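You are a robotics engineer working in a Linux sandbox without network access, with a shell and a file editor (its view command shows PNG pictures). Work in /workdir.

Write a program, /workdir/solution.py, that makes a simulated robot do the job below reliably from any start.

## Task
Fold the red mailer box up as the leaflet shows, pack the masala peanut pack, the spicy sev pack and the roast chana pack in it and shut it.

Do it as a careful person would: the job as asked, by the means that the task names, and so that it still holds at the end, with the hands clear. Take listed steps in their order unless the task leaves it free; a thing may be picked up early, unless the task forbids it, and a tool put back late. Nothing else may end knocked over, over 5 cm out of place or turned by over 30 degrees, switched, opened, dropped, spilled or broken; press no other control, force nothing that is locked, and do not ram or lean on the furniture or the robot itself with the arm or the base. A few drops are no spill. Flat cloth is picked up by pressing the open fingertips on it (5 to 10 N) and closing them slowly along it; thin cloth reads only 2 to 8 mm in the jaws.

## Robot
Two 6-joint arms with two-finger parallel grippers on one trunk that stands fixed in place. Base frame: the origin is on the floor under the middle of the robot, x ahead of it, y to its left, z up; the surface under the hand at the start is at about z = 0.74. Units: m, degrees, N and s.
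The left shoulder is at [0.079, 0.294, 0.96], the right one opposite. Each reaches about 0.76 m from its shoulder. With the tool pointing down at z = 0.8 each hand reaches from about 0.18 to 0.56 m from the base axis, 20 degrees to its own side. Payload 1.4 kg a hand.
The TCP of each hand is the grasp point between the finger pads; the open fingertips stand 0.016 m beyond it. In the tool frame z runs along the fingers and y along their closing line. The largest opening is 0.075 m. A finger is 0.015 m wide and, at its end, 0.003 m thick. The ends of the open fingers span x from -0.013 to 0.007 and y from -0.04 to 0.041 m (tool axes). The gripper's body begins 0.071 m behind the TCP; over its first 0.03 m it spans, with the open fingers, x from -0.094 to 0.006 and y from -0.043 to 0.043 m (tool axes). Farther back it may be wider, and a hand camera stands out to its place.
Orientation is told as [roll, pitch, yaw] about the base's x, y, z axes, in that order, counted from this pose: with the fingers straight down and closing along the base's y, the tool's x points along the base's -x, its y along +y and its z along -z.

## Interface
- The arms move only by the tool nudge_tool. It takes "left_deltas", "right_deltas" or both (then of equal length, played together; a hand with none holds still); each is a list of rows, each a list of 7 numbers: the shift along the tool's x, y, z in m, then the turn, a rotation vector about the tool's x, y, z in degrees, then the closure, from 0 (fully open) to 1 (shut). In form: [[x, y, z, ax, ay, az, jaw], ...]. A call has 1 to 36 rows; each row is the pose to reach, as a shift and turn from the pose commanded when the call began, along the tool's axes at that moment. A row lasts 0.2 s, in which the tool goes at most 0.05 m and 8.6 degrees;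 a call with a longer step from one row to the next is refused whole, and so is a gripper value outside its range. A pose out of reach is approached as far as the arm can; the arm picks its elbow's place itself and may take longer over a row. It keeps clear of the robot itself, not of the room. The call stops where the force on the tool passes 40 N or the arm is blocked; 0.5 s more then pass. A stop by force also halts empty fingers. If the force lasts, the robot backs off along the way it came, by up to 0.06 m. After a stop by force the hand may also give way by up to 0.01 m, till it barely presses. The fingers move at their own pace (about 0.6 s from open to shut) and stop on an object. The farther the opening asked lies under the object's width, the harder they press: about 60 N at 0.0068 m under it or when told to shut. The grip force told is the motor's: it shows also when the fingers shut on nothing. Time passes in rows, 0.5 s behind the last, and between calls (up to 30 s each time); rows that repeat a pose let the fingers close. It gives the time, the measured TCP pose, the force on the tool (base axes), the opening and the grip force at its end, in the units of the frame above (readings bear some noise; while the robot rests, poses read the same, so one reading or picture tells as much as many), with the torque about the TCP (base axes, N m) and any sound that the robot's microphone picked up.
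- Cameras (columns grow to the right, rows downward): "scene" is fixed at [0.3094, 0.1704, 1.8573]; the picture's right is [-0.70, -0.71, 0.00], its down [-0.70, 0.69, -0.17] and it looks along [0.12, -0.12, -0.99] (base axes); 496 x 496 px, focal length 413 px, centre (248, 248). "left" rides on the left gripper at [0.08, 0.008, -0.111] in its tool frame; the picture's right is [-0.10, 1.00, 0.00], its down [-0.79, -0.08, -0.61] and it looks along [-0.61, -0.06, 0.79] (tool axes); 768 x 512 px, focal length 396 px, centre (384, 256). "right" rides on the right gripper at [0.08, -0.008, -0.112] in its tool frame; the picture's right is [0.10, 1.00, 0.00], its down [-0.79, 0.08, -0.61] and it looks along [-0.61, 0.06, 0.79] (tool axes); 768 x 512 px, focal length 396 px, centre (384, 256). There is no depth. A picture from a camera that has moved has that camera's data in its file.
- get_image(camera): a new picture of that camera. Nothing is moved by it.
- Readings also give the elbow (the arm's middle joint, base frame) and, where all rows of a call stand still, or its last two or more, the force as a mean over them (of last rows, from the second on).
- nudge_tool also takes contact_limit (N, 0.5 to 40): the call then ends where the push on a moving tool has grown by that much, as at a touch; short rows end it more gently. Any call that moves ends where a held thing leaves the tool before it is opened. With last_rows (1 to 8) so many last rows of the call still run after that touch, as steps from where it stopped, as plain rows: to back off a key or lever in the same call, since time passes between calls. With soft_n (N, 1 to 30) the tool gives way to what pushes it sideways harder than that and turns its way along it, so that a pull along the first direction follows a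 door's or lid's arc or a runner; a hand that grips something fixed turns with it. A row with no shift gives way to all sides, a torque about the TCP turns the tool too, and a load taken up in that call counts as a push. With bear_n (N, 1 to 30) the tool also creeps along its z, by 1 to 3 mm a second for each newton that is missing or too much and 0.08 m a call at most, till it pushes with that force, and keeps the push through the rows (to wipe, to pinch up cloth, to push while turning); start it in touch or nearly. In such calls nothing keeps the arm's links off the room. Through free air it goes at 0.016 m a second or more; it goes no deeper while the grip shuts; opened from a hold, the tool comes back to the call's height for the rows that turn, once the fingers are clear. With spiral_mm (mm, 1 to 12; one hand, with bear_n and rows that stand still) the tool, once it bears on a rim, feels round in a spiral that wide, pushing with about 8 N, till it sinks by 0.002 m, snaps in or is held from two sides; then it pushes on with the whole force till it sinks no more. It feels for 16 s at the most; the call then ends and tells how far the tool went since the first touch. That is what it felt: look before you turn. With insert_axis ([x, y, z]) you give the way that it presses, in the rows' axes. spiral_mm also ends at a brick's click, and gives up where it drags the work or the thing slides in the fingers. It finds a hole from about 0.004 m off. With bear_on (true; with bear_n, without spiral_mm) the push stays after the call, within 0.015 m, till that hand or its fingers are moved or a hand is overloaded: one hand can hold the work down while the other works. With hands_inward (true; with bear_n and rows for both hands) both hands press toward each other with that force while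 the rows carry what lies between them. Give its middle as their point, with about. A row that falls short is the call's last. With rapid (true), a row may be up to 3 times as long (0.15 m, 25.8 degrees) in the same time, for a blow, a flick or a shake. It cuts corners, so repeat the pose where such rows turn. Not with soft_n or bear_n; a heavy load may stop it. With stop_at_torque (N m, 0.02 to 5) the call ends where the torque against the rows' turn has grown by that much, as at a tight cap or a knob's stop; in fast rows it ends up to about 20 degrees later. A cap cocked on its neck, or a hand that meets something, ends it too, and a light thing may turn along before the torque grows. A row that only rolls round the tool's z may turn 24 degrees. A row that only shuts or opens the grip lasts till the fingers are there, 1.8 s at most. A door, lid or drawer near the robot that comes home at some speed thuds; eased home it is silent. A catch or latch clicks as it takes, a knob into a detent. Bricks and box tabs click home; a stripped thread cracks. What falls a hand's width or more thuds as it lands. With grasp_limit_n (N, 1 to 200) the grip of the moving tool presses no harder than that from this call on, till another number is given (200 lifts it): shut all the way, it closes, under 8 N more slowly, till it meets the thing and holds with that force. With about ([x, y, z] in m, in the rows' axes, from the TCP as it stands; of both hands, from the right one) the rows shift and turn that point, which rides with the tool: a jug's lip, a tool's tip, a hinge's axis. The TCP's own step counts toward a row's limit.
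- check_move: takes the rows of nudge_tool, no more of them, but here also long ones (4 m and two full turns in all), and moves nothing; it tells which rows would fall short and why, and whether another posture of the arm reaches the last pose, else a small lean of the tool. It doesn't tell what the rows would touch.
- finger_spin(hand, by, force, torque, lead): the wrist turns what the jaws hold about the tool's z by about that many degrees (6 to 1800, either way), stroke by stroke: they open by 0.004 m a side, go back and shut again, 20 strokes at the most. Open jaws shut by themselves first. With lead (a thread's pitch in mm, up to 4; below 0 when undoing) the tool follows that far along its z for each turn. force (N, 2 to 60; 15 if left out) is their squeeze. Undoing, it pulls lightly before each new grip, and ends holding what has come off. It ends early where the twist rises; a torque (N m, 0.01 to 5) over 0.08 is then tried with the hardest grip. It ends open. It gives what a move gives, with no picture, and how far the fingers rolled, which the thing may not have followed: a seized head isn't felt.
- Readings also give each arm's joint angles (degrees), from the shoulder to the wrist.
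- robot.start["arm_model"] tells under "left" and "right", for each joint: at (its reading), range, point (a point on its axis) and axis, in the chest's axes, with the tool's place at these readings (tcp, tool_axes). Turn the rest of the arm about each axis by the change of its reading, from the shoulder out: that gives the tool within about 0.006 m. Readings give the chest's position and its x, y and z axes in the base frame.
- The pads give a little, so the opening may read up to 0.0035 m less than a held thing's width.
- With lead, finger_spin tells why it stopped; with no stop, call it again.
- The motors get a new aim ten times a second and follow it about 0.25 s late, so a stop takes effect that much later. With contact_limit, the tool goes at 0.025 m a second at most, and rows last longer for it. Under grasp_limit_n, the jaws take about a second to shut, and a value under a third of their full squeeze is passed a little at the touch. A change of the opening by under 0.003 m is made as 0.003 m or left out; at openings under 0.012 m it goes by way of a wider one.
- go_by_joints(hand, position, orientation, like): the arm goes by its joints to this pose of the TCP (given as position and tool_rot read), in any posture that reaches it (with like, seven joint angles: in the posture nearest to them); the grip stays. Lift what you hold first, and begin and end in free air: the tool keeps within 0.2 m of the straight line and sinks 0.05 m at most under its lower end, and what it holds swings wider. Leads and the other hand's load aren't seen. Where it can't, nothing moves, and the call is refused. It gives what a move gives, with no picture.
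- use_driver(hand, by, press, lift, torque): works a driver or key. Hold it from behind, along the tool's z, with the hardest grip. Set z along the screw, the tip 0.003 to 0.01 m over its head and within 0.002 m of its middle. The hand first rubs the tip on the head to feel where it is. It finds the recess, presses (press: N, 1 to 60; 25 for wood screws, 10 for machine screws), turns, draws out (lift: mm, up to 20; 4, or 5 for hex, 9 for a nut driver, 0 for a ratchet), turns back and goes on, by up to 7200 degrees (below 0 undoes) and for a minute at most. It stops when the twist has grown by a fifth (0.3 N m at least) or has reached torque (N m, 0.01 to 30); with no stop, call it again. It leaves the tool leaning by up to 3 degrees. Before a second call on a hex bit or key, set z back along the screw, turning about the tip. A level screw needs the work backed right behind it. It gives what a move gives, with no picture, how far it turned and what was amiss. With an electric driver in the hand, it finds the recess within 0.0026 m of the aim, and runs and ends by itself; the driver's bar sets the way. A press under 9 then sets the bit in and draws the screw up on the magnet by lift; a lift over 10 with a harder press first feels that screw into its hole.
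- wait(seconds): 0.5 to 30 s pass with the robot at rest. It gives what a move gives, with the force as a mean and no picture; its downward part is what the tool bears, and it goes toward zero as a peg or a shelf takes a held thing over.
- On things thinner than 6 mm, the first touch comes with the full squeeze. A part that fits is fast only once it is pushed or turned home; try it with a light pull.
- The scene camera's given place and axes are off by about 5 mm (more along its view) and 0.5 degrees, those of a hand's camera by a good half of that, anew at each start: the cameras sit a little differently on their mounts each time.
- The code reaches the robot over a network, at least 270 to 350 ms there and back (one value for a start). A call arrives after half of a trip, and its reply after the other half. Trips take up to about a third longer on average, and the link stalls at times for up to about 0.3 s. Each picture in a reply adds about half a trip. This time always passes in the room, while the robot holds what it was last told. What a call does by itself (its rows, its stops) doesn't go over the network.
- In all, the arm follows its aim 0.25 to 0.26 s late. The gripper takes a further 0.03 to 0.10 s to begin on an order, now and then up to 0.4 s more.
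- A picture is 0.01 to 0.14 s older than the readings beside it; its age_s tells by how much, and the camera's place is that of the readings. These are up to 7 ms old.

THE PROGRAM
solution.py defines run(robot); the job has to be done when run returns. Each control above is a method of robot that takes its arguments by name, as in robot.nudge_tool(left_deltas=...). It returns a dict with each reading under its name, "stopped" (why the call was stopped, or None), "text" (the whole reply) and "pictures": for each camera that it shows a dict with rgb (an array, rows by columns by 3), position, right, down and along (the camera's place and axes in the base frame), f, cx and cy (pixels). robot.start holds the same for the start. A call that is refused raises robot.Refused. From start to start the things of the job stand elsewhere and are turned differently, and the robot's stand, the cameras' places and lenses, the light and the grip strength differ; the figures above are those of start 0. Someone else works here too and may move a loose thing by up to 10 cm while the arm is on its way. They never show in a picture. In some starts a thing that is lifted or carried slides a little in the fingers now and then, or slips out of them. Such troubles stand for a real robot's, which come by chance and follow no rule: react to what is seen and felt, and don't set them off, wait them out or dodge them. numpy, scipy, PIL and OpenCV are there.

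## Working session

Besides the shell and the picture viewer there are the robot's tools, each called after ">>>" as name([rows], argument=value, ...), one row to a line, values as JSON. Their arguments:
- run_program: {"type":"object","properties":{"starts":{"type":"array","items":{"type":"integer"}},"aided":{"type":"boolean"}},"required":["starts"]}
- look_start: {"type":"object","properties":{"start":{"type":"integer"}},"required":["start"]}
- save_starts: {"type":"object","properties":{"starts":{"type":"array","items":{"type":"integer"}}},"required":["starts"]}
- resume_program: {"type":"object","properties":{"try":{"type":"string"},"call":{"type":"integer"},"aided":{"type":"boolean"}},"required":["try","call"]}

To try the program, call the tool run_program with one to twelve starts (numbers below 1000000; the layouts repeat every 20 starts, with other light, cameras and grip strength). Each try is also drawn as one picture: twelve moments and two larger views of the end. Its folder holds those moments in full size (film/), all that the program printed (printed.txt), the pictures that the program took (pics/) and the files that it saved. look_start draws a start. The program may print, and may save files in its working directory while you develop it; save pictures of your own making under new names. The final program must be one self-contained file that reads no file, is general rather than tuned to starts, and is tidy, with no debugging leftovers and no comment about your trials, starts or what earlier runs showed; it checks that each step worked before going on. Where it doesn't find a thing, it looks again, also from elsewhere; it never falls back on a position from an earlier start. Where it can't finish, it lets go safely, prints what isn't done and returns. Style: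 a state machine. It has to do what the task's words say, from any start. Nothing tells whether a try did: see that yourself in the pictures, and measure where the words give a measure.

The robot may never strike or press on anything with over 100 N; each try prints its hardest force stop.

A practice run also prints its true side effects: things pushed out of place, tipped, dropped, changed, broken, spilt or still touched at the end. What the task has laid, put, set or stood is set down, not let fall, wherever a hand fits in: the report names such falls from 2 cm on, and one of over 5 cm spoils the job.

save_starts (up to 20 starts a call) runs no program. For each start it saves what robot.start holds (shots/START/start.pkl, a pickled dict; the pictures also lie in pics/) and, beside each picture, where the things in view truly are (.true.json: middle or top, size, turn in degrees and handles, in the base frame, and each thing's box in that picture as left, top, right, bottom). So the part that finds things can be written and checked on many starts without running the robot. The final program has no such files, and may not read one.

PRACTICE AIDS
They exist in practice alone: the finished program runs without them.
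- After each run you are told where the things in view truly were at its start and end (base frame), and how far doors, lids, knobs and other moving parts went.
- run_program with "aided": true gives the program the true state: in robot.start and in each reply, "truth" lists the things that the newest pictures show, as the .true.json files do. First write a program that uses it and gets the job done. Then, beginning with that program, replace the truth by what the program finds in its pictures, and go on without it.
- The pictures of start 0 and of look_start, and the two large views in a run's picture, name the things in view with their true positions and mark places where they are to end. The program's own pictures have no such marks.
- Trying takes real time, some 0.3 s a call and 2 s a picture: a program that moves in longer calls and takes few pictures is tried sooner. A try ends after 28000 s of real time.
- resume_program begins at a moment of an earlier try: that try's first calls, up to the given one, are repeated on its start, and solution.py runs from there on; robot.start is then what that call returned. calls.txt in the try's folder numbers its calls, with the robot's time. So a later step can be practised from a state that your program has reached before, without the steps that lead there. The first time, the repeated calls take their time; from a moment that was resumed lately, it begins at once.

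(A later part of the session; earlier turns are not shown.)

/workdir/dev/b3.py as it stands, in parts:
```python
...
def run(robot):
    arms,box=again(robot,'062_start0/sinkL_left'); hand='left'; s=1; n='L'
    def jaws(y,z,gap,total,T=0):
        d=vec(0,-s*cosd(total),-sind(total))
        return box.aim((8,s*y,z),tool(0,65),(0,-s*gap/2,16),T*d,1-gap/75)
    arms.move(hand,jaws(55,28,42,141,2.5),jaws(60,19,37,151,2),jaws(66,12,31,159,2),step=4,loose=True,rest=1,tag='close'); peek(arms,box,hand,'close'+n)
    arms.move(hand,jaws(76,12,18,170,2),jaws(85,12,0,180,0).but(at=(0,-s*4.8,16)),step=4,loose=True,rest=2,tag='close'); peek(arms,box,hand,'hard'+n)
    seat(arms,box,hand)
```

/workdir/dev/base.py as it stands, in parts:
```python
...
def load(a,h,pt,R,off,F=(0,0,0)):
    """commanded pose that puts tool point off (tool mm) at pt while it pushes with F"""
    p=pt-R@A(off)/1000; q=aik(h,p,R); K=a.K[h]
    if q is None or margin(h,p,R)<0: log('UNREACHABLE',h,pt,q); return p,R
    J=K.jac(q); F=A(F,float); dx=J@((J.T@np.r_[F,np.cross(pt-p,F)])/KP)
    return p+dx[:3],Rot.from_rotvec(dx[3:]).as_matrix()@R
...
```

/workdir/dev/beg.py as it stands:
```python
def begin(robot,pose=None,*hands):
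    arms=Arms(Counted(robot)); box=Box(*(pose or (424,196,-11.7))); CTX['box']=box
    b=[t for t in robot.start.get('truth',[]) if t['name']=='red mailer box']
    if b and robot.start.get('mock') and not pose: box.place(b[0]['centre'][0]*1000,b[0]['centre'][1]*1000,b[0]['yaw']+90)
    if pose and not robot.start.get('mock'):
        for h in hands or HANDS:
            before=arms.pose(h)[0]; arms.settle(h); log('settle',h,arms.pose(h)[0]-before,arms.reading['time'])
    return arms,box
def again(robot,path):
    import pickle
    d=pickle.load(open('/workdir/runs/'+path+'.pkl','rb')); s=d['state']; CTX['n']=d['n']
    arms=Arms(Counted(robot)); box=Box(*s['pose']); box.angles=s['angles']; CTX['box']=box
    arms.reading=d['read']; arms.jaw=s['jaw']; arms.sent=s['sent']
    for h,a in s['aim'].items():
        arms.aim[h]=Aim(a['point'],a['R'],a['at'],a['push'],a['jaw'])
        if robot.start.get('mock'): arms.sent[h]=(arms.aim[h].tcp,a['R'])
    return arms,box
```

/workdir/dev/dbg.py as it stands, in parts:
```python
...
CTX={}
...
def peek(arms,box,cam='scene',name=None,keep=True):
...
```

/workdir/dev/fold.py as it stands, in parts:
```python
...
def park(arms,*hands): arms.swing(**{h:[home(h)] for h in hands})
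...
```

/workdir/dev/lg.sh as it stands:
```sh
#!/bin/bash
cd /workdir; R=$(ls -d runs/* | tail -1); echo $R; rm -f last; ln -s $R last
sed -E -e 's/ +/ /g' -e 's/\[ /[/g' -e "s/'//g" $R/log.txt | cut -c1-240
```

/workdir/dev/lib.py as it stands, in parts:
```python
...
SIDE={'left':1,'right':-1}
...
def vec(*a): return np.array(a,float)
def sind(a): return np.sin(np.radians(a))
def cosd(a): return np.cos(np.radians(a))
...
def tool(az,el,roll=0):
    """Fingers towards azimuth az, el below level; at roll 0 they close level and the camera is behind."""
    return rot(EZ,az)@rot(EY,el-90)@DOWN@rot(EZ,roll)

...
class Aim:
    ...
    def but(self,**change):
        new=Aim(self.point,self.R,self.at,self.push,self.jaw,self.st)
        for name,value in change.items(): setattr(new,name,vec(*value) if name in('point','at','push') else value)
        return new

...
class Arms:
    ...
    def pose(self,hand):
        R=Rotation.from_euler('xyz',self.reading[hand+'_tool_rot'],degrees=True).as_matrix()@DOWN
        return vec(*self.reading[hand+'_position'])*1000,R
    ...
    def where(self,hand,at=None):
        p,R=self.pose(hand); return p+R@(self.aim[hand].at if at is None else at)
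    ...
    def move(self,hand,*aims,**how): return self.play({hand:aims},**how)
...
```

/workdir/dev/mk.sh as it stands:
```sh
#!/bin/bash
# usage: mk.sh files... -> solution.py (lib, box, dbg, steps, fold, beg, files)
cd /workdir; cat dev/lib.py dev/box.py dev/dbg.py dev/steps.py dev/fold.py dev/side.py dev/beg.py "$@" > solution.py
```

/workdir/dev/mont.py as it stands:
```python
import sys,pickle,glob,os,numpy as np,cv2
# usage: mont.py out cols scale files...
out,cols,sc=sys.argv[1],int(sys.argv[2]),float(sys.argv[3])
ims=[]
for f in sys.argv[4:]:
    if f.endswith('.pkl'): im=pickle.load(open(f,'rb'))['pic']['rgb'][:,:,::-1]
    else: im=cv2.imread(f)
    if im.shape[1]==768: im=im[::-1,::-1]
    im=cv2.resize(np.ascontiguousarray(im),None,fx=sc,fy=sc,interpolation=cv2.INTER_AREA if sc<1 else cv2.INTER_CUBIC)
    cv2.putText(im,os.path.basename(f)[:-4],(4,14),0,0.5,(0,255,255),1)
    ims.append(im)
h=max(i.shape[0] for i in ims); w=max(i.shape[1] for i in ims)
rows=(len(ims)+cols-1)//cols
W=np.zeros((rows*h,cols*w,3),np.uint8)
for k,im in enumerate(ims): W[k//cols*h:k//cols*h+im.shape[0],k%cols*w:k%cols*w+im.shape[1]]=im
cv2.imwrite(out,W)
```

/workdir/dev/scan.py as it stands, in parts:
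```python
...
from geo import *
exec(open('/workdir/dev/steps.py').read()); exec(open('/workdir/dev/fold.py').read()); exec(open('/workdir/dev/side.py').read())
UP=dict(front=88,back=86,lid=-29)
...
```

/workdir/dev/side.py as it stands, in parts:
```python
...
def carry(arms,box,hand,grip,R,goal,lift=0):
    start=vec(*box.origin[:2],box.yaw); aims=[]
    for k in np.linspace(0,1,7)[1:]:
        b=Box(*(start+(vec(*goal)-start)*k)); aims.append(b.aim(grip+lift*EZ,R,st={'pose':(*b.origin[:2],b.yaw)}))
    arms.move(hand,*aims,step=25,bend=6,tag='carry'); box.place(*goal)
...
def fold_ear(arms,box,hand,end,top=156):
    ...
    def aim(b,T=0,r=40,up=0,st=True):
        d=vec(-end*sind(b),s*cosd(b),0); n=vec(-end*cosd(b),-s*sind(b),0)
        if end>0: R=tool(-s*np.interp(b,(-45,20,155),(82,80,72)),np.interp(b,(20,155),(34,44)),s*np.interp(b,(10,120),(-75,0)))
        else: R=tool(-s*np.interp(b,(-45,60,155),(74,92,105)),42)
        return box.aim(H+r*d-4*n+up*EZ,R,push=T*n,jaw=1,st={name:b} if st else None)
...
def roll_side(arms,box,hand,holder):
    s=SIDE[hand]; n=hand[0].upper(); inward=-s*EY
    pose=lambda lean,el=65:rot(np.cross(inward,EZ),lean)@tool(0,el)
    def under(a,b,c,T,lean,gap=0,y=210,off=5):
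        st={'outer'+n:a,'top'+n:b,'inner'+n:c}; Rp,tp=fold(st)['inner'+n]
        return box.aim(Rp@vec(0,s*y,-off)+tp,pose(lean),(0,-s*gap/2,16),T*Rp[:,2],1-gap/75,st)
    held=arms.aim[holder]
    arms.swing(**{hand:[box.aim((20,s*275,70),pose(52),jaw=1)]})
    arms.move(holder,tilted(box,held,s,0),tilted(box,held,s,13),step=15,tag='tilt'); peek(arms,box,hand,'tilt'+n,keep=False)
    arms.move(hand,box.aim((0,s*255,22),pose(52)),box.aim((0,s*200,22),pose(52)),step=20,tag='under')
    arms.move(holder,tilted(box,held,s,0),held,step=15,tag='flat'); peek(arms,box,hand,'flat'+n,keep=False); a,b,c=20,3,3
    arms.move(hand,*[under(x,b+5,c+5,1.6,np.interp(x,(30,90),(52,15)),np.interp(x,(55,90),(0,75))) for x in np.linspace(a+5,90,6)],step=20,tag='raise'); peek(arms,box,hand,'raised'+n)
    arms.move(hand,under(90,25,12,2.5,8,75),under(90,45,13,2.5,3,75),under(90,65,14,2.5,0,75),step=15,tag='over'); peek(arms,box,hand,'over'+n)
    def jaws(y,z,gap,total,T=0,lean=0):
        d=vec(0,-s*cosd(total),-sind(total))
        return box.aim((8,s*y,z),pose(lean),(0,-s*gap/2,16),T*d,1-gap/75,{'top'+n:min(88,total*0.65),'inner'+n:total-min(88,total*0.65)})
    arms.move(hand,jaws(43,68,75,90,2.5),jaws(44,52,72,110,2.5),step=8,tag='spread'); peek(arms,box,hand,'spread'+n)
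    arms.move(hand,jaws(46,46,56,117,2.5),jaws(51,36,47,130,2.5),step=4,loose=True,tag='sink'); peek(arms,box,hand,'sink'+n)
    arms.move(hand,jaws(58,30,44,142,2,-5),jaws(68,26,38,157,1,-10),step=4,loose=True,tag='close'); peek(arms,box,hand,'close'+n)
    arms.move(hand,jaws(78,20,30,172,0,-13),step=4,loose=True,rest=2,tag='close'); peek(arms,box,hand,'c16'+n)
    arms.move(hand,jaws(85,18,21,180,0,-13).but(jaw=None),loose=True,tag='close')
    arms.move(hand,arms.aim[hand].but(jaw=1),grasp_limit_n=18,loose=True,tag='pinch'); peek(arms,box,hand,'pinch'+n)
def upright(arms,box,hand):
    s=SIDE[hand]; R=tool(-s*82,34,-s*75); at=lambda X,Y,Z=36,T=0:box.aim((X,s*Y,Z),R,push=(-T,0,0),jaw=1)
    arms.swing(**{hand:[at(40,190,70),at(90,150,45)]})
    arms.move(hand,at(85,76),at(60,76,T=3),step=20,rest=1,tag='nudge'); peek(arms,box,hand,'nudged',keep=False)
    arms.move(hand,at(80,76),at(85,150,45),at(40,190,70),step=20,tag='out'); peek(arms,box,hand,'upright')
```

```bash
cd /workdir; dev/lg.sh | cut -c1-150
```

```text
runs/067_start0
t271 close l at[8.7 66.7 14.5] e[0.7 0.7 2.5] F[0.7 1.3 -3.4] w31.4 g0
 SEE closeL #137 {innerL: 61.5, outerL: 89.9, bearL: 89.5, fearL: 89.6, topL: 98.6, fearR: -26.5, front: 88.9, back: 86.0, outerR: 0.7, wingL: -1.4, t
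t273 close l at[8.9 85.8 14.5] e[0.9 0.8 2.5] F[1.3 -0.8 -3.5] w8.5 g60
 SEE hardL #139 {outerL: 89.8, innerL: 105.6, bearL: 89.5, fearL: 89.5, topL: 74.7, fearR: -26.5, front: 88.6, outerR: 0.6, back: 85.8, wingL: -1.4, t
t275 pinch l at[8. 86. 14.7] e[0.9 0.7 2.7] F[1. -0.6 -3.2] w9.1 g13
 SEE p1 #141 {outerL: 89.8, innerL: 105.4, bearL: 89.5, fearL: 89.5, topL: 74.8, fearR: -26.5, front: 88.6, outerR: 0.6, back: 85.8, wingL: -1.4, topR
t279 slide l at[3.8 90.3 5. ] e[-4.2 0.6 2. ] F[2. -0.3 -22.8] w9.2 g10
 {heard: click, click}
 SEE p3 #143 {outerL: 89.8, innerL: 99.0, bearL: 89.5, fearL: 89.5, topL: 81.4, fearR: -26.5, front: 88.6, outerR: 0.6, back: 87.5, topR: 1.2, wingL: 
t281 ease l at[7.6 90.4 7.8] e[-0.4 0.7 -0.2] F[0.1 -0.2 -0.2] w9.2 g10
 SEE #145 {outerL: 89.7, innerL: 99.0, bearL: 89.5, fearL: 89.5, topL: 81.4, fearR: -26.5, front: 88.7, outerR: 0.6, back: 87.7, topR: 1.2, wingL: -1.
t282 open l at[6.8 97.2 8.3] e[-1.2 7.5 0.3] F[0.6 -1.6 -2.2] w30.1 g0
 SEE p4 #147 {outerL: 89.6, innerL: 97.8, bearL: 89.5, fearL: 89.5, topL: 81.5, fearR: -26.5, front: 88.7, outerR: 0.6, back: 87.8, wingL: -1.4, topR:
t285 up l at[7. 92.6 92.9] e[-1. 2.9 -2.1] F[-0.5 -0.3 1.3] w0.0 g44
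t288 top l at[4.7 90.3 70.6] e[-3.3 0.6 4.6] F[2.6 -0.6 -17.8] w0.0 g44
 SEE #150 {topL: 81.5, innerL: 97.8, outerL: 90.4, fearR: -26.5, front: 88.7, bearL: 90.0, fearL: 90.0, wingL: -1.4, outerR: 0.6, back: 87.8, topR: 1.
t291 top l at[-0.6 92.6 65.6] e[-8.6 2.9 -0.4] F[1.5 -0.2 -25.1] w0.0 g43
 SEE #152 {topL: 84.3, innerL: 95.0, outerL: 90.4, fearR: -26.5, bearL: 90.0, front: 88.7, fearL: 90.0, wingL: -1.4, outerR: 0.6, back: 87.9, topR: 1.
t293 up l at[6.3 90.4 97.5] e[-1.7 0.7 -2.5] F[-0.3 0.1 1.4] w0.0 g44
 SEE seatedL #154 {topL: 84.3, fearR: -26.5, front: 88.8, innerL: 95.0, outerL: 89.6, bearL: 89.5, fearL: 89.5, wingL: -1.4, outerR: 0.6, lid: -29.7, 
```

```bash
cd /workdir
cat dev/dry.py dev/geo.py
```

```text
"""mock run: joint margins and clearances of the aims. usage: dry.py [start] [tags to draw]"""
import pickle,sys,os,json,glob,numpy as np,cv2
os.makedirs('/tmp/dry',exist_ok=True); os.chdir('/tmp/dry'); sys.path[:0]=['/workdir','/workdir/dev']; sys.dont_write_bytecode=True
import solution as S, geo as G
from scipy.spatial.transform import Rotation as Rot
start=int(sys.argv[1]) if len(sys.argv)>1 else 0; draw=sys.argv[2].split(',') if len(sys.argv)>2 else []
LIM=float(os.environ.get('LIM',8)); ims=[]
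T={}
for f in glob.glob(f'/workdir/shots/{start}/pics/*.true.json'):
    d=json.load(open(f)); d=d if isinstance(d,list) else d.get('things',d)
    for t in d: T[t['name']]=t
class R:
    def __init__(s):
        s.start=pickle.load(open(f'/workdir/shots/{start}/start.pkl','rb')); s.start['truth']=list(T.values()); s.start['mock']=1
        if os.environ.get('FROM'): s.start.update({k:v for k,v in pickle.load(open('/workdir/runs/'+os.environ['FROM'],'rb'))['read'].items() if k!='truth'})
        s.st={'left_grip_force':0,**{k:v for k,v in s.start.items() if k not in('arm_model','pictures')}}
    def go_by_joints(s,**k): return dict(s.st)
    def wait(s,**k): return dict(s.st)
    def get_image(s,camera): return {'pictures':s.start['pictures'],'truth':[]}
def play(self,paths,step=40,bend=8,rest=0,tag='',**o):
    box=S.CTX['box']; self.reading=dict(self.reading); worst={}; mm=(99,); gap=(999,); ch=999
    seq={}
    for h,aims in paths.items():
        seq[h]=[]; a0=self.aim[h]; j0=self.jaw[h]
        for a in aims:
            j=j0 if a.jaw is None else a.jaw; v=S.turn_of(a0.R.T@a.R); n=1 if a.st or tag=='swing' else int(max(1,np.linalg.norm(a.tcp-a0.tcp)/15,np.linalg.norm(v)/10))
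            seq[h]+=[(a0.tcp+(a.tcp-a0.tcp)*k/n,a0.R@S.turn(v*k/n),j0+(j-j0)*k/n,a) for k in range(1,n+1)]; a0,j0=a,j
    for i in range(max(map(len,seq.values()))):
        for h in paths:
            p,Rr,j,a=seq[h][min(i,len(seq[h])-1)]; self.jaw[h]=j; self.aim[h]=a; self.sent[h]=(p,Rr)
            self.reading[h+'_position']=list(p/1000); self.reading[h+'_tool_rot']=list(Rot.from_matrix(Rr@S.DOWN).as_euler('xyz',degrees=True)); self.reading[h+'_grip_width']=max(0.075*(1-j),0.002)
            m=min(S.margin(h,p,Rr),S.margin(h,*self.command(h,a)) if np.allclose(p,a.tcp) else 99)
            if m<mm[0]: mm=(round(m),h[0],S.inverse(h,p,Rr))
            if a.st:
                st=dict(a.st)
                if 'pose' in st: box.place(*st.pop('pose'))
                box.angles.update(st)
        pts={h:G.armpts(h,*self.sent[h],self.jaw[h]) for h in S.HANDS}
        gap=min(gap,G.armgap(pts['left'],pts['right']))
        if any(self.aim[h].push.any() for h in S.HANDS):
            cmd={h:G.armpts(h,*self.command(h,self.aim[h]),self.jaw[h]) if np.allclose(self.sent[h][0],self.aim[h].tcp) else pts[h] for h in S.HANDS}
            gap=min(gap,G.armgap(cmd['left'],cmd['right'])+('cc',))
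        for h in S.HANDS:
            if h in paths: ch=min(ch,G.chest(pts[h]))
            for d,part,panel in G.clear(pts[h],box.origin,box.yaw,box.angles,LIM):
                if part[0]=='f' and int(part[1:])<=16 or (part=='tip' and panel=='table'): continue
                k=(h[0],'f' if part[0]=='f' else part,panel)
                if d<worst.get(k,(99,))[0]: worst[k]=(d,part)
    out=' '.join(f'{k[0]}.{v[1]}-{k[2]}:{v[0]:.0f}' for k,v in sorted(worst.items(),key=lambda x:x[1][0])[:6])
    if mm[0]<6: out+=f' MARGIN{mm}'
    if gap[0]<30: out+=f' GAP{gap}'
    if ch<15: out+=f' CHEST{ch}'
    if out: print(start,tag,out)
    if tag in draw:
        for az,el in ((box.yaw+270,15),(box.yaw+180,15),(180,89)): ims.append(G.preview(box.origin,box.yaw,box.angles,[pts['left'],pts['right']],az,el,label=tag))
    return self.reading
S.Arms.play=play
S.run(R())
if ims:
    while len(ims)%3: ims.append(ims[0]*0)
    cv2.imwrite('/tmp/m.png',np.vstack([np.hstack(ims[i:i+3]) for i in range(0,len(ims),3)]))
"""offline clearance model and preview"""
import sys,pickle,numpy as np,cv2
sys.path.insert(0,'/workdir/dev')
exec(open('/workdir/dev/lib.py').read()); exec(open('/workdir/dev/box.py').read()); A=np.array
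def boxpts(x,y,z,s=10):
    g=np.meshgrid(*[np.linspace(a,b,max(2,int(abs(b-a)/s)+1)) for a,b in(x,y,z)],indexing='ij'); P=np.stack(g,-1).reshape(-1,3)
    return P[np.isin(P[:,0],x)|np.isin(P[:,1],y)|np.isin(P[:,2],z)]
def cyl(a,b,r,s=12):
    a=A(a,float);b=A(b,float);d=b-a;L=np.linalg.norm(d);d/=L;u=np.cross(d,[.3,.5,.8]);u/=np.linalg.norm(u);v=np.cross(d,u)
    return A([a+d*l+r*(u*np.cos(t)+v*np.sin(t)) for l in np.linspace(0,L,max(2,int(L/s)+1)) for t in np.linspace(0,2*np.pi,max(5,int(6.3*r/s)),endpoint=False)])
def _finger():
    P=[]
    for z in np.linspace(16,-58,20):
        lo=np.interp(-z,[-16,58],[-5,-94]); t=np.interp(-z,[-16,45,58],[2.5,24,24])
        for x in np.linspace(lo,6,max(3,int((6-lo)/4))): P+=[(x,0,z),(x,t,z)]
        for y in np.linspace(0,t,max(2,int(t/4)))[1:-1]: P+=[(lo,y,z),(6,y,z)]
    return A(P)
FING=_finger()
BODY=np.vstack([boxpts((-94,6),(-43,43),(-85,-58),7),cyl((-44,0,-85),(-44,0,-195),29),boxpts((-94,-70),(-15,15),(-105,-85))])
def hand(h,jaw):
    w=37.5*(1-jaw); cy=8 if h=='left' else -8
    cam=np.vstack([boxpts((68,100),(cy-15,cy+15),(-132,-103),7),cyl((-15,0,-120),(80,cy,-120),6)])
    return {'tip':np.vstack([FING*[1,s,1]+[0,s*w,0] for s in(1,-1)]),'body':BODY,'cam':cam}
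def armpts(h,p,R,jaw):
    """world mm"""
    out={k:p+v@R.T for k,v in hand(h,jaw).items()}
    q=inverse(h,p,R)
    if q is not None:
        _,_,P,AX=forward(h,q); n=AX[1]; up=AX[4]*SIDE[h]; W=P[4]
        out['wrist']=np.vstack([cyl(W+up*30,W+up*85,29),cyl(P[3]-n*35,P[3]+n*35,33),cyl(P[3],W+up*55,22)])
        out['arm']=np.vstack([cyl(P[2],P[3],38,18),cyl(P[1],P[2],38,18)])
    return out
def pdist(P,poly):
    poly=A(poly,float); a=poly; b=np.roll(poly,-1,0); d=b-a
    t=np.clip(((P[:,None]-a)*d).sum(-1)/np.maximum((d*d).sum(-1),1e-9),0,1); D=np.linalg.norm(P[:,None]-a-t[...,None]*d,axis=-1).min(1)
    c=((a[:,1]>P[:,1:2])!=(b[:,1]>P[:,1:2]))&(P[:,:1]<a[:,0]+(P[:,1:2]-a[:,1])*d[:,0]/np.where(d[:,1]==0,1e-9,d[:,1]))
    return np.where(c.sum(1)%2==1,0,D)
def clear(pts,O,th,ang,lim=12):
    """list of (distance, part, panel) below lim; tip parts are split into end and finger"""
    B=rot([0,0,1],th); T=fold(ang); res=[]
    for k,P in pts.items():
        Q=(P-A(O))@B
        if Q[:,2].min()<lim: res.append((round(Q[:,2].min(),1),k,'table'))
        for n,(R,t) in T.items():
            L=(Q-t)@R; m=np.abs(L[:,2]-1.35)<lim+2
            if not m.any(): continue
            d=np.hypot(pdist(L[m,:2],PANELS[n][2]),np.maximum(np.abs(L[m,2]-1.35)-1.35,0))
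            if d.min()<lim:
                kk=k
                if k=='tip': kk='f%d'%(16-np.tile(FING[:,2],2)[m][d<d.min()+1].min())
                res.append((round(d.min(),1),kk,n))
    return sorted(res)
def armgap(a,b):
    from scipy.spatial import cKDTree
    best=(999,)
    for k,P in a.items():
        t=cKDTree(P)
        for l,Q in b.items(): best=min(best,(round(t.query(Q)[0].min()),k,l))
    return best
def chest(pts):
    P=np.vstack(list(v for k,v in pts.items() if k!='arm'))
    return round(np.hypot(np.maximum(P[:,0]-165,0),np.maximum(np.abs(P[:,2]-900)-20,0)).min())
def preview(O,th,ang,arms,az=200,el=30,S=400,sc=0.75,label=''):
    B=rot([0,0,1],th); v=A([np.cos(np.radians(az))*np.cos(np.radians(el)),np.sin(np.radians(az))*np.cos(np.radians(el)),np.sin(np.radians(el))])
    r=np.cross([0,0,1],v); r/=np.linalg.norm(r); u=np.cross(v,r); c=A(O)+[0,0,90]
    pr=lambda P:np.c_[S/2+sc*(P-c)@r,S/2-sc*(P-c)@u]
    im=np.full((S,S,3),(170,185,150),np.uint8); items=[]
    for n,(R,t) in fold(ang).items():
        P=(np.c_[A(PANELS[n][2]),np.full(len(PANELS[n][2]),1.35)]@R.T+t)@B.T+A(O)
        nn=B@R[:,2]; g=0.55+0.45*abs(nn@A([.3,.4,.86])); items.append((P.mean(0)@v-(500 if P[:,2].max()<750 else 0),P,(50*g,50*g,220*g)))
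    for i,pts in enumerate(arms):
        for k,P in pts.items():
            for p in P: items.append((p@v,p,{'tip':(0,0,0),'cam':(0,160,220)}.get(k,(200,80,0) if i else (90,90,90))))
    for _,P,col in sorted(items,key=lambda x:x[0]):
        if P.ndim==1: cv2.circle(im,tuple(int(x) for x in pr(P[None])[0]),1,col,-1)
        else:
            uv=pr(P).astype(np.int32); cv2.fillPoly(im,[uv],col); cv2.polylines(im,[uv],True,(20,20,90),1)
    cv2.putText(im,label,(3,12),0,0.4,(0,0,0),1); return im
def layouts():
    import json,glob
    L=[]
    for s in range(20):
        for f in glob.glob(f'/workdir/shots/{s}/pics/*.true.json'):
            d=json.load(open(f)); d=d if isinstance(d,list) else d.get('things',d)
            b=[t for t in d if t['name']=='red mailer box']
            if b: L.append((b[0]['centre'][0]*1000,b[0]['centre'][1]*1000,b[0]['yaw']+90)); break
    return L
def ease(h,a):
    q=inverse(h,a.tcp,a.R)
    return -99 if q is None else min(margin(h,a.tcp,a.R),q[2]-20)
def gpts(h,a,jaw=1): return {k:v for k,v in armpts(h,a.tcp,a.R,jaw if a.jaw is None else a.jaw).items()}
def merge(L): return {k:np.vstack([p[k] for p in L if k in p]) for k in('tip','body','cam')}
```

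```bash
cd /workdir; python3 - <<'E'
import json,glob,numpy as np
for s in range(20):
    T={}
    for f in glob.glob(f'shots/{s}/pics/*.true.json'):
        d=json.load(open(f)); d=d if isinstance(d,list) else d.get('things',d)
        for t in d: T[t['name']]=t
    o=[]
    for n,t in T.items():
        if 'pack' in n: o.append((n[:3],[round(1000*v) for v in t['centre'][:2]],round(t['yaw'])))
    print(s,o,[ (n,[round(1000*v) for v in t['centre'][:2]],t['yaw']) for n,t in T.items() if 'pack' not in n and 'mailer' not in n])
E
python3 - <<'E'
import re
s=open('/workdir/dev/dry.py').read()
s=s.replace("s.st={'left_grip_force':0,","s.st={'left_grip_force':0,'right_grip_force':0,")
s=s.replace("            if h in paths: ch=","""            if h in paths and not os.environ.get('NOTRAY'):
                for part,P in pts[h].items():
                    d=min(np.hypot(np.maximum(P[:,1]-y,0),np.maximum(P[:,2]-z,0))[P[:,0]>270].min(initial=99) for y,z in((-54,754),(-70,766)))
                    if d<15 and d<worst.get((h[0],part,'TRAY'),(99,))[0]: worst[(h[0],part,'TRAY')]=(d,part)
            if h in paths: ch=""")
open('/workdir/dev/dry.py','w').write(s)
E
```

```text
0 [('mas', [352, -226], -77), ('spi', [426, -205], -74), ('roa', [499, -184], -71)] []
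1 [('mas', [361, -157], -99), ('spi', [436, -165], -96), ('roa', [512, -173], -93), ('pac', [436, -165], -96)] []
2 [('mas', [359, -179], -78), ('spi', [432, -159], -75), ('roa', [506, -140], -72), ('pac', [432, -159], -75)] []
3 [('mas', [392, -229], -66), ('spi', [460, -194], -63), ('roa', [527, -160], -60), ('pac', [460, -194], -63)] []
4 [('mas', [404, -216], -70), ('spi', [474, -187], -67), ('roa', [544, -157], -64)] []
5 [('mas', [332, -187], -105), ('spi', [407, -203], -102), ('roa', [481, -218], -99)] []
6 [('mas', [377, -155], -93), ('spi', [453, -156], -90), ('roa', [529, -157], -87)] []
7 [('mas', [331, -153], -117), ('spi', [401, -184], -114), ('roa', [470, -215], -111), ('pac', [401, -184], -114)] []
8 [('mas', [357, -185], -97), ('spi', [433, -190], -94), ('roa', [509, -195], -91)] []
9 [('mas', [349, -173], -79), ('spi', [422, -155], -76), ('roa', [496, -136], -73)] []
10 [('mas', [332, -206], -82), ('spi', [407, -191], -79), ('roa', [481, -176], -76)] []
11 [('mas', [362, -146], -105), ('spi', [436, -162], -102), ('roa', [510, -178], -99)] []
12 [('mas', [327, -138], -100), ('spi', [403, -147], -97), ('roa', [478, -157], -94)] []
13 [('mas', [376, -196], -81), ('spi', [450, -180], -78), ('roa', [525, -164], -75), ('pac', [450, -180], -78)] []
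14 [('mas', [342, -178], -101), ('spi', [417, -188], -98), ('roa', [493, -198], -95), ('pac', [417, -188], -98)] []
15 [('mas', [336, -166], -87), ('spi', [411, -158], -84), ('roa', [487, -150], -81)] []
16 [('mas', [368, -134], -118), ('spi', [437, -166], -115), ('roa', [506, -198], -112), ('pac', [437, -166], -115)] []
17 [('mas', [376, -184], -99), ('spi', [451, -193], -96), ('roa', [527, -202], -93)] []
18 [('mas', [362, -190], -89), ('spi', [438, -185], -86), ('roa', [514, -180], -83), ('pac', [438, -185], -86)] []
19 [('mas', [350, -177], -89), ('spi', [426, -171], -86), ('roa', [502, -166], -83)] []
```

```bash
cd /workdir; sed -i 's/(-70,766)/(-87,766)/' dev/dry.py
python3 - <<'E'
s=open('/workdir/dev/side.py').read()
a=s.index("    def jaws(y,z,gap,total,T=0,lean=0):"); b=s.index("def upright")
s=s[:a]+'''    def jaws(y,z,gap,total,T=0):
        d=vec(0,-s*cosd(total),-sind(total))
        return box.aim((8,s*y,z),pose(0),(0,-s*gap/2,16),T*d,1-gap/75,{'top'+n:min(88,total*0.65),'inner'+n:total-min(88,total*0.65)})
    arms.move(hand,jaws(43,68,75,90,2.5),jaws(44,52,72,110,2.5),step=8,tag='spread'); peek(arms,box,hand,'spread'+n)
    arms.move(hand,jaws(46,46,56,117,2.5),jaws(51,36,47,130,2.5),jaws(55,28,42,141,2.5),jaws(60,19,37,151,2),jaws(66,12,31,159,2),step=4,rest=1,loose=True,tag='sink'); peek(arms,box,hand,'sink'+n)
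    arms.move(hand,jaws(76,12,18,170,2),jaws(85,12,9.6,180).but(jaw=1),step=4,loose=True,rest=2,tag='close'); peek(arms,box,hand,'hard'+n)
    P=lambda z,F=0:box.aim((8,s*89.7,z),pose(0),push=(0,0,-F))
    arms.move(hand,arms.aim[hand],grasp_limit_n=9,loose=True,tag='pinch')
    arms.move(hand,P(11,14),P(3,18),loose=True,step=7,rest=1,tag='slide'); peek(arms,box,hand,'slid'+n)
    arms.move(hand,P(10),loose=True,step=20,tag='ease')
    arms.move(hand,P(12).but(jaw=0.6),grasp_limit_n=200,loose=True,tag='open')
def grab_side(arms,box,hand,force=15):
    s=SIDE[hand]; P=lambda z,F=0,jaw=None:box.aim((8,s*89.7,z),tool(0,65),push=(0,0,-F),jaw=jaw)
    arms.move(hand,P(95,0,0.5),P(60),P(25),step=20,tag='down')
    arms.move(hand,P(25,0,1),grasp_limit_n=40,tag='pinch')
def let_go(arms,box,hand,by=70):
    a=arms.aim[hand].but(point=arms.where(hand),push=(0,0,0))
    arms.move(hand,a,step=15,tag='ease')
    arms.move(hand,a.but(jaw=0.6),grasp_limit_n=200,loose=True,tag='open')
    arms.move(hand,a.but(point=a.point+(0,0,by)),tag='up')
'''+s[b:]
open('/workdir/dev/side.py','w').write(s)
E
cat > dev/c1.py <<'E'
CTX['mute']=('down','ease','open','up','out','near')
def run(robot):
    arms,box=again(robot,'067_start0/seatedL_left')
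    let_go(arms,box,'right',90); park(arms,'right')
    grab_side(arms,box,'left')
    carry(arms,box,'left',vec(8,89.7,25),tool(0,65),(405,200,15))
    arms.move('left',arms.aim['left'].but(point=arms.where('left'),push=(0,0,-15)),step=12,tag='lean'); peek(arms,box,'right','poseC')
    fold_ear(arms,box,'right',1); fold_ear(arms,box,'right',-1)
    roll_side(arms,box,'right','left')
    arms.move('right',arms.aim['right'].but(point=arms.aim['right'].point+(0,0,90)),tag='up'); peek(arms,box,'right','seatedR')
E
dev/mk.sh dev/c1.py; FROM=067_start0/seatedL_left.pkl python3 dev/dry.py 0
```

```text
0 ease r.f42-front:0 r.f46-fearR:6
0 up r.f27-front:6
0 pinch l.f23-bearL:0 l.f35-fearL:0 l.f38-innerL:0 l.f42-outerL:0 l.f50-topL:0
0 carry l.f23-bearL:0 l.f35-fearL:0 l.f38-innerL:0 l.f42-outerL:0 l.f50-topL:0
0 lean l.f23-bearL:0 l.f35-fearL:0 l.f38-innerL:0 l.f42-outerL:0 l.f50-topL:0Traceback (most recent call last):
  File "/workdir/dev/dry.py", line 62, in <module>
    S.run(R())
    ~~~~~^^^^^
  File "/workdir/solution.py", line 491, in run
    fold_ear(arms,box,'right',1); fold_ear(arms,box,'right',-1)
    ~~~~~~~~^^^^^^^^^^^^^^^^^^^^
  File "/workdir/solution.py", line 414, in fold_ear
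    arms.swing(**{hand:[back(55,40)]})
    ~~~~~~~~~~^^^^^^^^^^^^^^^^^^^^^^^^
  File "/workdir/solution.py", line 152, in swing
    if q is None: raise Trouble(f'the {hand} hand cannot reach {aim.point.round()}')
                  ^^^^^^^^^^^^^^^^^^^^^^^^^^^^^^^^^^^^^^^^^^^^^^^^^^^^^^^^^^^^^^^^^^
solution.Trouble: the right hand cannot reach [547.  77. 802.]
```

```bash
cd /workdir; cat > dev/c1.py <<'E'
CTX['mute']=('down','ease','open','up','out','near')
import os
def run(robot):
    arms,box=again(robot,'067_start0/seatedL_left')
    let_go(arms,box,'right',90); park(arms,'right')
    grab_side(arms,box,'left')
    carry(arms,box,'left',vec(8,89.7,25),tool(0,65),eval(os.environ.get('POSE','(380,190,-8)')))
    arms.move('left',arms.aim['left'].but(point=arms.where('left'),push=(0,0,-15)),step=12,tag='lean'); peek(arms,box,'right','poseC')
    fold_ear(arms,box,'right',1); fold_ear(arms,box,'right',-1)
    roll_side(arms,box,'right','left')
    arms.move('right',arms.aim['right'].but(point=arms.aim['right'].point+(0,0,90)),tag='up'); peek(arms,box,'right','seatedR')
E
dev/mk.sh dev/c1.py; for p in "(380,190,-8)" "(370,185,0)" "(395,185,-15)"; do echo $p; POSE=$p FROM=067_start0/seatedL_left.pkl python3 dev/dry.py 0 2>&1 | sed -E 's/l\.f[0-9]+-[a-zA-Z]+:[0-9]+ ?//g' | grep -E "r\.|MARG|GAP|CHEST|Trouble" | cut -c1-200; done
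```

```text
(380,190,-8)
0 ease r.f42-front:0 r.f46-fearR:6
0 up r.f27-front:6
0 near r.f42-bearR:6
0 ear r.f19-bearR:0
0 out r.f27-bearR:0
0 near CHEST14
0 ear r.f27-fearR:0
0 out r.f27-fearR:0
0 under r.tip-TRAY:1
0 raise r.f19-innerR:0
0 sink r.f46-outerR:2
0 close r.f62-outerR:0
0 pinch r.f35-bearR:0
0 slide r.f35-bearR:0
0 ease r.f38-bearR:0
(370,185,0)
0 ease r.f42-front:0 r.f46-fearR:6
0 up r.f27-front:6
0 near r.f42-bearR:6
0 ear r.f19-bearR:0
0 out r.f27-bearR:0
0 ear r.f27-fearR:0
0 out r.f27-fearR:0
0 under r.tip-TRAY:0
0 raise r.f19-innerR:0
0 sink r.f46-outerR:2
0 close r.f62-outerR:0
0 pinch r.f35-bearR:0
0 slide r.f35-bearR:0
0 ease r.f38-bearR:0
(395,185,-15)
0 ease r.f42-front:0 r.f46-fearR:6
0 up r.f27-front:6
0 near r.f42-bearR:6
0 ear r.f19-bearR:0
0 out r.f27-bearR:0
0 near CHEST9
0 ear r.f27-fearR:0
0 out r.f27-fearR:0
0 under r.body-TRAY:2 CHEST0
0 raise r.f19-innerR:0
0 sink r.f46-outerR:2
0 close r.f62-outerR:0
0 pinch r.f35-bearR:0
0 slide r.f35-bearR:0
0 ease r.f38-bearR:0
```

```bash
cd /workdir; sed -i 's/box.aim((0,s\*255,22),pose(52)),box.aim((0,s\*200,22),pose(52))/box.aim((0,s*255,38),pose(52)),box.aim((0,s*205,32),pose(52))/' dev/side.py; sed -i 's/(380,190,-8)/(375,190,-3)/' dev/c1.py; dev/mk.sh dev/c1.py; FROM=067_start0/seatedL_left.pkl python3 dev/dry.py 0 2>&1 | grep -E "TRAY|MARG|GAP|CHEST|Trouble" | cut -c1-200
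```

```text
0 under l.f23-bearL:0 l.f31-fearL:0 l.f42-innerL:0 l.f46-outerL:0 l.f46-topL:0 r.body-TRAY:12
```

>>> resume_program(try="067_start0", call=154, aided=true)

```text
start 0: the program crashed; ended at 313 s after 10 calls; force stops 0; side effects: gift front is still touched; picture: runs/068_start0/film.png
truly, at the start (base frame, m): red mailer box middle [0.424, 0.196, 0.741], turned -102.0 degrees; masala peanut pack middle [0.352, -0.226, 0.757], turned -77.0 degrees; red mailer box inside top [0.427, 0.195, 0.743], turned -102.0 degrees; spicy sev pack middle [0.426, -0.205, 0.757], turned -74.0 degrees; roast chana pack middle [0.499, -0.184, 0.757], turned -71.0 degrees; red mailer box front wall middle [0.337, 0.214, 0.741], turned to 0.0 degrees (shut 90.0, open 0.0); red mailer box right front ear middle [0.314, 0.101, 0.741], turned to -0.0 degrees (shut 90.0, open 0.0); red mailer box right outer wall middle [0.398, 0.072, 0.741], turned to -0.0 degrees (shut 90.0, open 0.0); red mailer box left front ear middle [0.361, 0.326, 0.741], turned to -0.0 degrees (shut 90.0, open 0.0); red mailer box right wall top middle [0.391, 0.037, 0.741], turned to 0.0 degrees (shut 90.0, open 0.0); red mailer box back wall middle [0.511, 0.178, 0.741], turned to -0.0 degrees (shut 90.0, open 0.0); red mailer box left outer wall middle [0.449, 0.319, 0.741], turned to -0.0 degrees (shut 90.0, open 0.0); red mailer box right back ear middle [0.486, 0.065, 0.741], turned to 0.0 degrees (shut 90.0, open 0.0); red mailer box right inner wall middle [0.384, 0.003, 0.741], turned to 0.0 degrees (shut 90.0, open 0.0); red mailer box left wall top middle [0.456, 0.354, 0.741], turned to 0.0 degrees (shut 90.0, open 0.0); red mailer box left back ear middle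 [0.533, 0.291, 0.741], turned to 0.0 degrees (shut 90.0, open 0.0)
truly, at the end (base frame, m): red mailer box middle [0.409, -0.392, 0.782], turned 170.0 degrees; masala peanut pack middle [0.352, -0.226, 0.757], turned -77.0 degrees; red mailer box inside top [0.408, -0.395, 0.781], turned 170.0 degrees; spicy sev pack middle [0.426, -0.205, 0.757], turned -74.0 degrees; roast chana pack middle [0.499, -0.184, 0.757], turned -71.0 degrees; red mailer box right front ear middle [0.301, -0.342, 0.846], turned to -26.5 degrees (shut 90.0, open 0.0); red mailer box front wall middle [0.41, -0.37, 0.843], turned to 91.2 degrees (shut 90.0, open 0.0); red mailer box right outer wall middle [0.285, -0.371, 0.779], turned to 2.8 degrees (shut 90.0, open 0.0); red mailer box right back ear middle [0.285, -0.436, 0.763], turned to -3.3 degrees (shut 90.0, open 0.0); red mailer box right wall top middle [0.249, -0.366, 0.779], turned to 1.0 degrees (shut 90.0, open 0.0); red mailer box back wall middle [0.398, -0.455, 0.769], turned to 88.3 degrees (shut 90.0, open 0.0); red mailer box right lid wing middle [0.28, -0.51, 0.807], turned to 0.6 degrees (shut 90.0, open 0.0); red mailer box right inner wall middle [0.214, -0.362, 0.78], turned to 1.1 degrees (shut 90.0, open 0.0); red mailer box left front ear middle [0.497, -0.403, 0.829], turned to 89.5 degrees (shut 90.0, open 0.0); red mailer box lid middle [0.384, -0.528, 0.811], turned to -28.8 degrees (shut 90.0, open 0.0); red mailer box left inner wall middle [0.489, -0.428, 0.811], turned to 95.0 degrees (shut 90.0, open 0.0)
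truly, parts that move: red mailer box front wall turns from 90 (shut) to 0 (open) degrees: 0 at the start, 0 to 91.2 on the way, 91.2 at the end; red mailer box right front ear turns from 90 (shut) to 0 (open) degrees: -0 at the start, -26.5 to -0 on the way, -26.5 at the end; red mailer box right outer wall turns from 90 (shut) to 0 (open) degrees: -0 at the start, -0 to 2.8 on the way, 2.8 at the end; red mailer box left front ear turns from 90 (shut) to 0 (open) degrees: -0 at the start, -0 to 90 on the way, 89.5 at the end; red mailer box right wall top turns from 90 (shut) to 0 (open) degrees: 0 at the start, 0 to 1.2 on the way, 1 at the end; red mailer box back wall turns from 90 (shut) to 0 (open) degrees: -0 at the start, -0 to 88.3 on the way, 88.3 at the end; red mailer box left outer wall turns from 90 (shut) to 0 (open) degrees: -0 at the start, -0 to 90.4 on the way, 89.6 at the end; red mailer box right back ear turns from 90 (shut) to 0 (open) degrees: 0 at the start, -32.1 to 0 on the way, -3.3 at the end
Traceback (most recent call last):
  File "solution.py", line 492, in run
    fold_ear(arms,box,'right',1); fold_ear(arms,box,'right',-1)
    ~~~~~~~~^^^^^^^^^^^^^^^^^^^^
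  File "solution.py", line 414, in fold_ear
    arms.swing(**{hand:[back(55,40)]})
    ~~~~~~~~~~^^^^^^^^^^^^^^^^^^^^^^^^
  File "solution.py", line 157, in swing
    return self.play(paths,step=49,bend=8.5,tag='swing')
           ~~~~~~~~~^^^^^^^^^^^^^^^^^^^^^^^^^^^^^^^^^^^^
  File "solution.py", line 136, in play
    elif reply['stopped'] or short: raise Trouble(reply['stopped'] or '; '.join(f'{k}: {reply[k]}' for k in short))
                                    ^^^^^^^^^^^^^^^^^^^^^^^^^^^^^^^^^^^^^^^^^^^^^^^^^^^^^^^^^^^^^^^^^^^^^^^^^^^^^^^
<run_path>.Trouble: right hand out of reach, approached as far as the arm can: row 11 (row 11: the arm would meet the robot's body; short by 0.006 m and 2.0 degrees)
```

```bash
cd /workdir; dev/lg.sh | sed -E 's/(outerL|innerL|topL|fearL|bearL|wingL): [-0-9.]+,? ?//g' | cut -c1-190
```

```text
runs/068_start0
t305 pinch l at[7.9 89.6 25.5] e[-0.1 -0.1 0.5] F[0.4 -0.2 -0.9] w0.0 g0
t307 carry l at[13. 105.2 24. ] e[-0.3 -0.7 -1. ] F[-0.4 0.2 1.2] w0.0 g0
t310 lean l at[-35.7 89.3 2.8] e[-43.7 0.3 -21.2] F[0.1 -0. -6. ] w0.0 g0
 SEE poseC #163 {fearR: -26.5, front: 86.7, topR: 1.1, back: 88.1, bearR: -32.1, wingR: 0.6, innerR: 1.2, } ([0.364, -0.227, 0.835], -56.0, 23)
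 {right hand out of reach, approached as far as the arm can: "row 11 (row 11: the arm would meet the robots body; short by 0.006 m and 2.0 degrees)"}
```

```bash
cd /workdir; python3 - <<'E'
s=open('/workdir/dev/side.py').read()
s=s.replace("a=arms.aim[hand].but(point=arms.where(hand),push=(0,0,0))\n    arms.move(hand,a,step=15,tag='ease')","a=arms.aim[hand].but(point=arms.where(hand),push=(0,0,0),jaw=None)\n    arms.move(hand,a,step=15,tag='ease')")
open('/workdir/dev/side.py','w').write(s)
E
dev/mk.sh dev/c1.py
```

```text
(no output)
```

>>> resume_program(try="067_start0", call=154, aided=true)

```text
start 0: the program ran to its end; ended at 370 s after 44 calls; force stops 0; side effects: gift left side is still touched; gift left inner is still touched; picture: runs/069_start0/film.png
truly, at the start (base frame, m): red mailer box middle [0.424, 0.196, 0.741], turned -102.0 degrees; masala peanut pack middle [0.352, -0.226, 0.757], turned -77.0 degrees; red mailer box inside top [0.427, 0.195, 0.743], turned -102.0 degrees; spicy sev pack middle [0.426, -0.205, 0.757], turned -74.0 degrees; roast chana pack middle [0.499, -0.184, 0.757], turned -71.0 degrees; red mailer box front wall middle [0.337, 0.214, 0.741], turned to 0.0 degrees (shut 90.0, open 0.0); red mailer box right front ear middle [0.314, 0.101, 0.741], turned to -0.0 degrees (shut 90.0, open 0.0); red mailer box right outer wall middle [0.398, 0.072, 0.741], turned to -0.0 degrees (shut 90.0, open 0.0); red mailer box left front ear middle [0.361, 0.326, 0.741], turned to -0.0 degrees (shut 90.0, open 0.0); red mailer box right wall top middle [0.391, 0.037, 0.741], turned to 0.0 degrees (shut 90.0, open 0.0); red mailer box back wall middle [0.511, 0.178, 0.741], turned to -0.0 degrees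 (shut 90.0, open 0.0); red mailer box left outer wall middle [0.449, 0.319, 0.741], turned to -0.0 degrees (shut 90.0, open 0.0); red mailer box right back ear middle [0.486, 0.065, 0.741], turned to 0.0 degrees (shut 90.0, open 0.0); red mailer box right inner wall middle [0.384, 0.003, 0.741], turned to 0.0 degrees (shut 90.0, open 0.0); red mailer box left wall top middle [0.456, 0.354, 0.741], turned to 0.0 degrees (shut 90.0, open 0.0); red mailer box left back ear middle [0.533, 0.291, 0.741], turned to 0.0 degrees (shut 90.0, open 0.0)
truly, at the end (base frame, m): red mailer box middle [0.378, 0.191, 0.742], turned -90.0 degrees; masala peanut pack middle [0.352, -0.226, 0.757], turned -77.0 degrees; red mailer box inside top [0.382, 0.191, 0.743], turned -90.0 degrees; spicy sev pack middle [0.426, -0.205, 0.757], turned -74.0 degrees; roast chana pack middle [0.499, -0.184, 0.757], turned -71.0 degrees; red mailer box left inner wall middle [0.378, 0.278, 0.775], turned to 95.0 degrees (shut 90.0, open 0.0); red mailer box left outer wall middle [0.378, 0.284, 0.774], turned to 89.6 degrees (shut 90.0, open 0.0); red mailer box left back ear middle [0.41, 0.281, 0.774], turned to 89.5 degrees (shut 90.0, open 0.0); red mailer box left wall top middle [0.378, 0.281, 0.807], turned to 85.4 degrees (shut 90.0, open 0.0); red mailer box left front ear middle [0.346, 0.281, 0.773], turned to 89.5 degrees (shut 90.0, open 0.0); red mailer box right wall top middle [0.378, 0.101, 0.807], turned to 77.1 degrees (shut 90.0, open 0.0); red mailer box right inner wall middle [0.378, 0.104, 0.776], turned to 102.1 degrees (shut 90.0, open 0.0); red mailer box right outer wall middle [0.378, 0.097, 0.774], turned to 89.7 degrees (shut 90.0, open 0.0); red mailer box right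 front ear middle [0.346, 0.101, 0.773], turned to 89.5 degrees (shut 90.0, open 0.0); red mailer box right back ear middle [0.411, 0.101, 0.774], turned to 89.5 degrees (shut 90.0, open 0.0); red mailer box right lid wing middle [0.466, 0.085, 0.854], turned to 0.6 degrees (shut 90.0, open 0.0)
truly, parts that move: red mailer box front wall turns from 90 (shut) to 0 (open) degrees: 0 at the start, 0 to 88.8 on the way, 88.8 at the end; red mailer box right front ear turns from 90 (shut) to 0 (open) degrees: -0 at the start, -26.5 to 166.1 on the way, 89.5 at the end; red mailer box right outer wall turns from 90 (shut) to 0 (open) degrees: -0 at the start, -0 to 90.4 on the way, 89.7 at the end; red mailer box left front ear turns from 90 (shut) to 0 (open) degrees: -0 at the start, -0 to 89.8 on the way, 89.5 at the end; red mailer box right wall top turns from 90 (shut) to 0 (open) degrees: 0 at the start, 0 to 99.2 on the way, 77.1 at the end; red mailer box back wall turns from 90 (shut) to 0 (open) degrees: -0 at the start, -0 to 88 on the way, 87.9 at the end; red mailer box left outer wall turns from 90 (shut) to 0 (open) degrees: -0 at the start, -0 to 90.3 on the way, 89.6 at the end; red mailer box right back ear turns from 90 (shut) to 0 (open) degrees: 0 at the start, -32.1 to 171.8 on the way, 89.5 at the end
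```

```bash
cd /workdir; dev/lg.sh | sed -E 's/(outerL|innerL|topL|fearL|bearL|wingL): [-0-9.]+,? ?//g' | cut -c1-190
```

```text
runs/069_start0
t305 pinch l at[8.9 89.1 25.4] e[0.9 -0.6 0.4] F[-0. 0. -0.1] w8.8 g36
t307 carry l at[14.1 103.8 25.4] e[0.8 -2.1 0.4] F[-0.1 0.1 0.1] w8.8 g36
t309 lean l at[6.3 87.4 23.2] e[-3.3 -0.7 -2.2] F[-0.4 0.1 -13.8] w8.8 g36
 SEE poseC #163 {back: 87.9, front: 88.8, lid: -29.5, bearR: -32.1, tuck: -1.1} ([0.375, 0.188, 0.743], -1.0, 1)
t318 ear r at[47.5 -52. 32. ] e[11. 2.9 10. ] F[1.1 1.1 -1.2] w0.0 g42
 SEE bearRmax #167 {bearR: 171.7, back: 87.9, wingR: 0.6, lid: -29.5, front: 88.8} ([0.376, 0.188, 0.743], -1.0, 1)
 SEE bearR #169 {topR: 1.1, fearR: -26.5, innerR: 1.2, bearR: 91.0, back: 88.0} ([0.376, 0.188, 0.743], -1.0, 1)
t330 ear r at[-43.4 -53.2 24.7] e[-6.9 1.7 2.7] F[-1. 1. -0.9] w0.0 g42
 SEE fearRmax #173 {fearR: 166.1, front: 88.8, bearR: 91.0, back: 88.0, topR: 1.1, } ([0.376, 0.188, 0.743], -1.0, 1)
 SEE fearR #175 {topR: 1.1, bearR: 91.0, innerR: 1.2, fearR: 87.8, wingR: 0.6, back: 88.0} ([0.376, 0.188, 0.743], -1.0, 1)
t338 tilt l at[8.9 96.4 25. ] e[-2.7 1. -0.6] F[0.1 -0.4 0. ] w8.8 g36
 SEE tiltR #178 {innerR: 1.2, back: 88.0, front: 88.8, topR: 1.1, lid: -29.5} ([0.375, 0.191, 0.764], -1.0, 14)
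t341 under r at[-0.9 -205.7 33. ] e[-0.9 -0.7 1. ] F[0.7 1.3 -0.8] w0.0 g42
t343 flat l at[7.8 90.7 23.3] e[-3.8 1.1 -2.1] F[-0.1 -0.1 -14.3] w8.8 g36
 SEE flatR #181 {innerR: 6.5, topR: 7.2, outerR: 12.4, back: 88.0, front: 88.8, fearR: 87.8} ([0.377, 0.189, 0.745], -1.0, 2)
t347 raise r at[-0.1 -81.4 123.7] e[-0.1 4.6 5.6] F[0.3 1.2 -1.5] w74.9 g0
 SEE raisedR #183 {innerR: 7.8, topR: 9.2, outerR: 90.4, fearR: 90.0, wingR: 0.6, bearR: 91.0} ([0.377, 0.189, 0.744], -1.0, 1)
t350 over r at[-1.4 -45.6 83.4] e[-1.4 -1.4 -0.8] F[0. 0.1 -2.2] w75.0 g0
 SEE overR #185 {topR: 69.8, innerR: 12.7, outerR: 90.4, fearR: 90.0, bearR: 91.0, wingR: 0.6} ([0.377, 0.189, 0.743], -1.0, 1)
t352 spread r at[1.7 -50.7 52.2] e[-6.3 -6.7 0.2] F[1. 0.2 -3.7] w72.1 g0
 SEE spreadR #187 {topR: 98.4, innerR: 19.0, outerR: 89.3, fearR: 89.8, bearR: 90.9, front: 88.8} ([0.377, 0.189, 0.742], -1.0, 0)
t356 sink r at[8.6 -68.9 16.1] e[0.6 -2.9 4.1] F[0.6 -0.7 -2.6] w30.8 g1
 SEE sinkR #189 {innerR: 60.2, outerR: 90.3, fearR: 89.8, bearR: 89.8, topR: 99.2, front: 88.8} ([0.377, 0.189, 0.741], -1.0, 0)
t359 close r at[8.5 -85.3 17.2] e[0.5 -0.3 5.2] F[0.8 0.8 -1.9] w8.6 g36
 SEE hardR #191 {outerR: 90.2, innerR: 107.6, fearR: 89.7, bearR: 89.7, topR: 72.5, back: 87.9} ([0.378, 0.191, 0.741], 0.0, 0)
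t360 pinch r at[6. -87.4 17.2] e[0.5 -0.3 5.2] F[0.9 0.8 -1.9] w8.6 g36
t364 slide r at[4.1 -94.1 13.4] e[-3.9 -4.4 10.4] F[1.7 1.3 -22.3] w8.7 g36
 SEE slidR #194 {outerR: 90.3, innerR: 107.4, fearR: 89.8, bearR: 89.8, topR: 72.7, back: 87.9} ([0.378, 0.191, 0.741], 0.0, 0)
 SEE seatedR #198 {topR: 77.0, innerR: 102.2, outerR: 89.7, fearR: 89.5, bearR: 89.5, wingR: 0.6} ([0.378, 0.191, 0.742], 0.0, 0)
```

```bash
cd /workdir; python3 - <<'E'
import pickle
for p in ['sinkR','hardR','slidR','seatedR']:
    d=pickle.load(open('runs/069_start0/'+p+'_right.pkl','rb')); r=d['read']
    print(p,r['left_grip_width'],r['left_grip_force'],r['right_grip_width'],r['right_grip_force'],r['right_tool_rot'])
E
grep -n "grasp" runs/069_start0/calls.txt | cut -c1-250 | tail; python3 dev/mont.py /tmp/m.png 3 0.6 runs/069_start0/{sinkR,hardR,slidR,seatedR}_right.pkl
```

```text
sinkR 0.0088 36.7 0.0308 0.9 [-0.9, -25.1, -0.7]
hardR 0.0088 36.4 0.0086 36.2 [0.1, -24.7, -1.9]
slidR 0.0088 35.9 0.0087 36.1 [-0.5, -24.2, -1.3]
seatedR 0.0088 36.7 0.0297 0.0 [-0.2, -24.9, -0.2]
```

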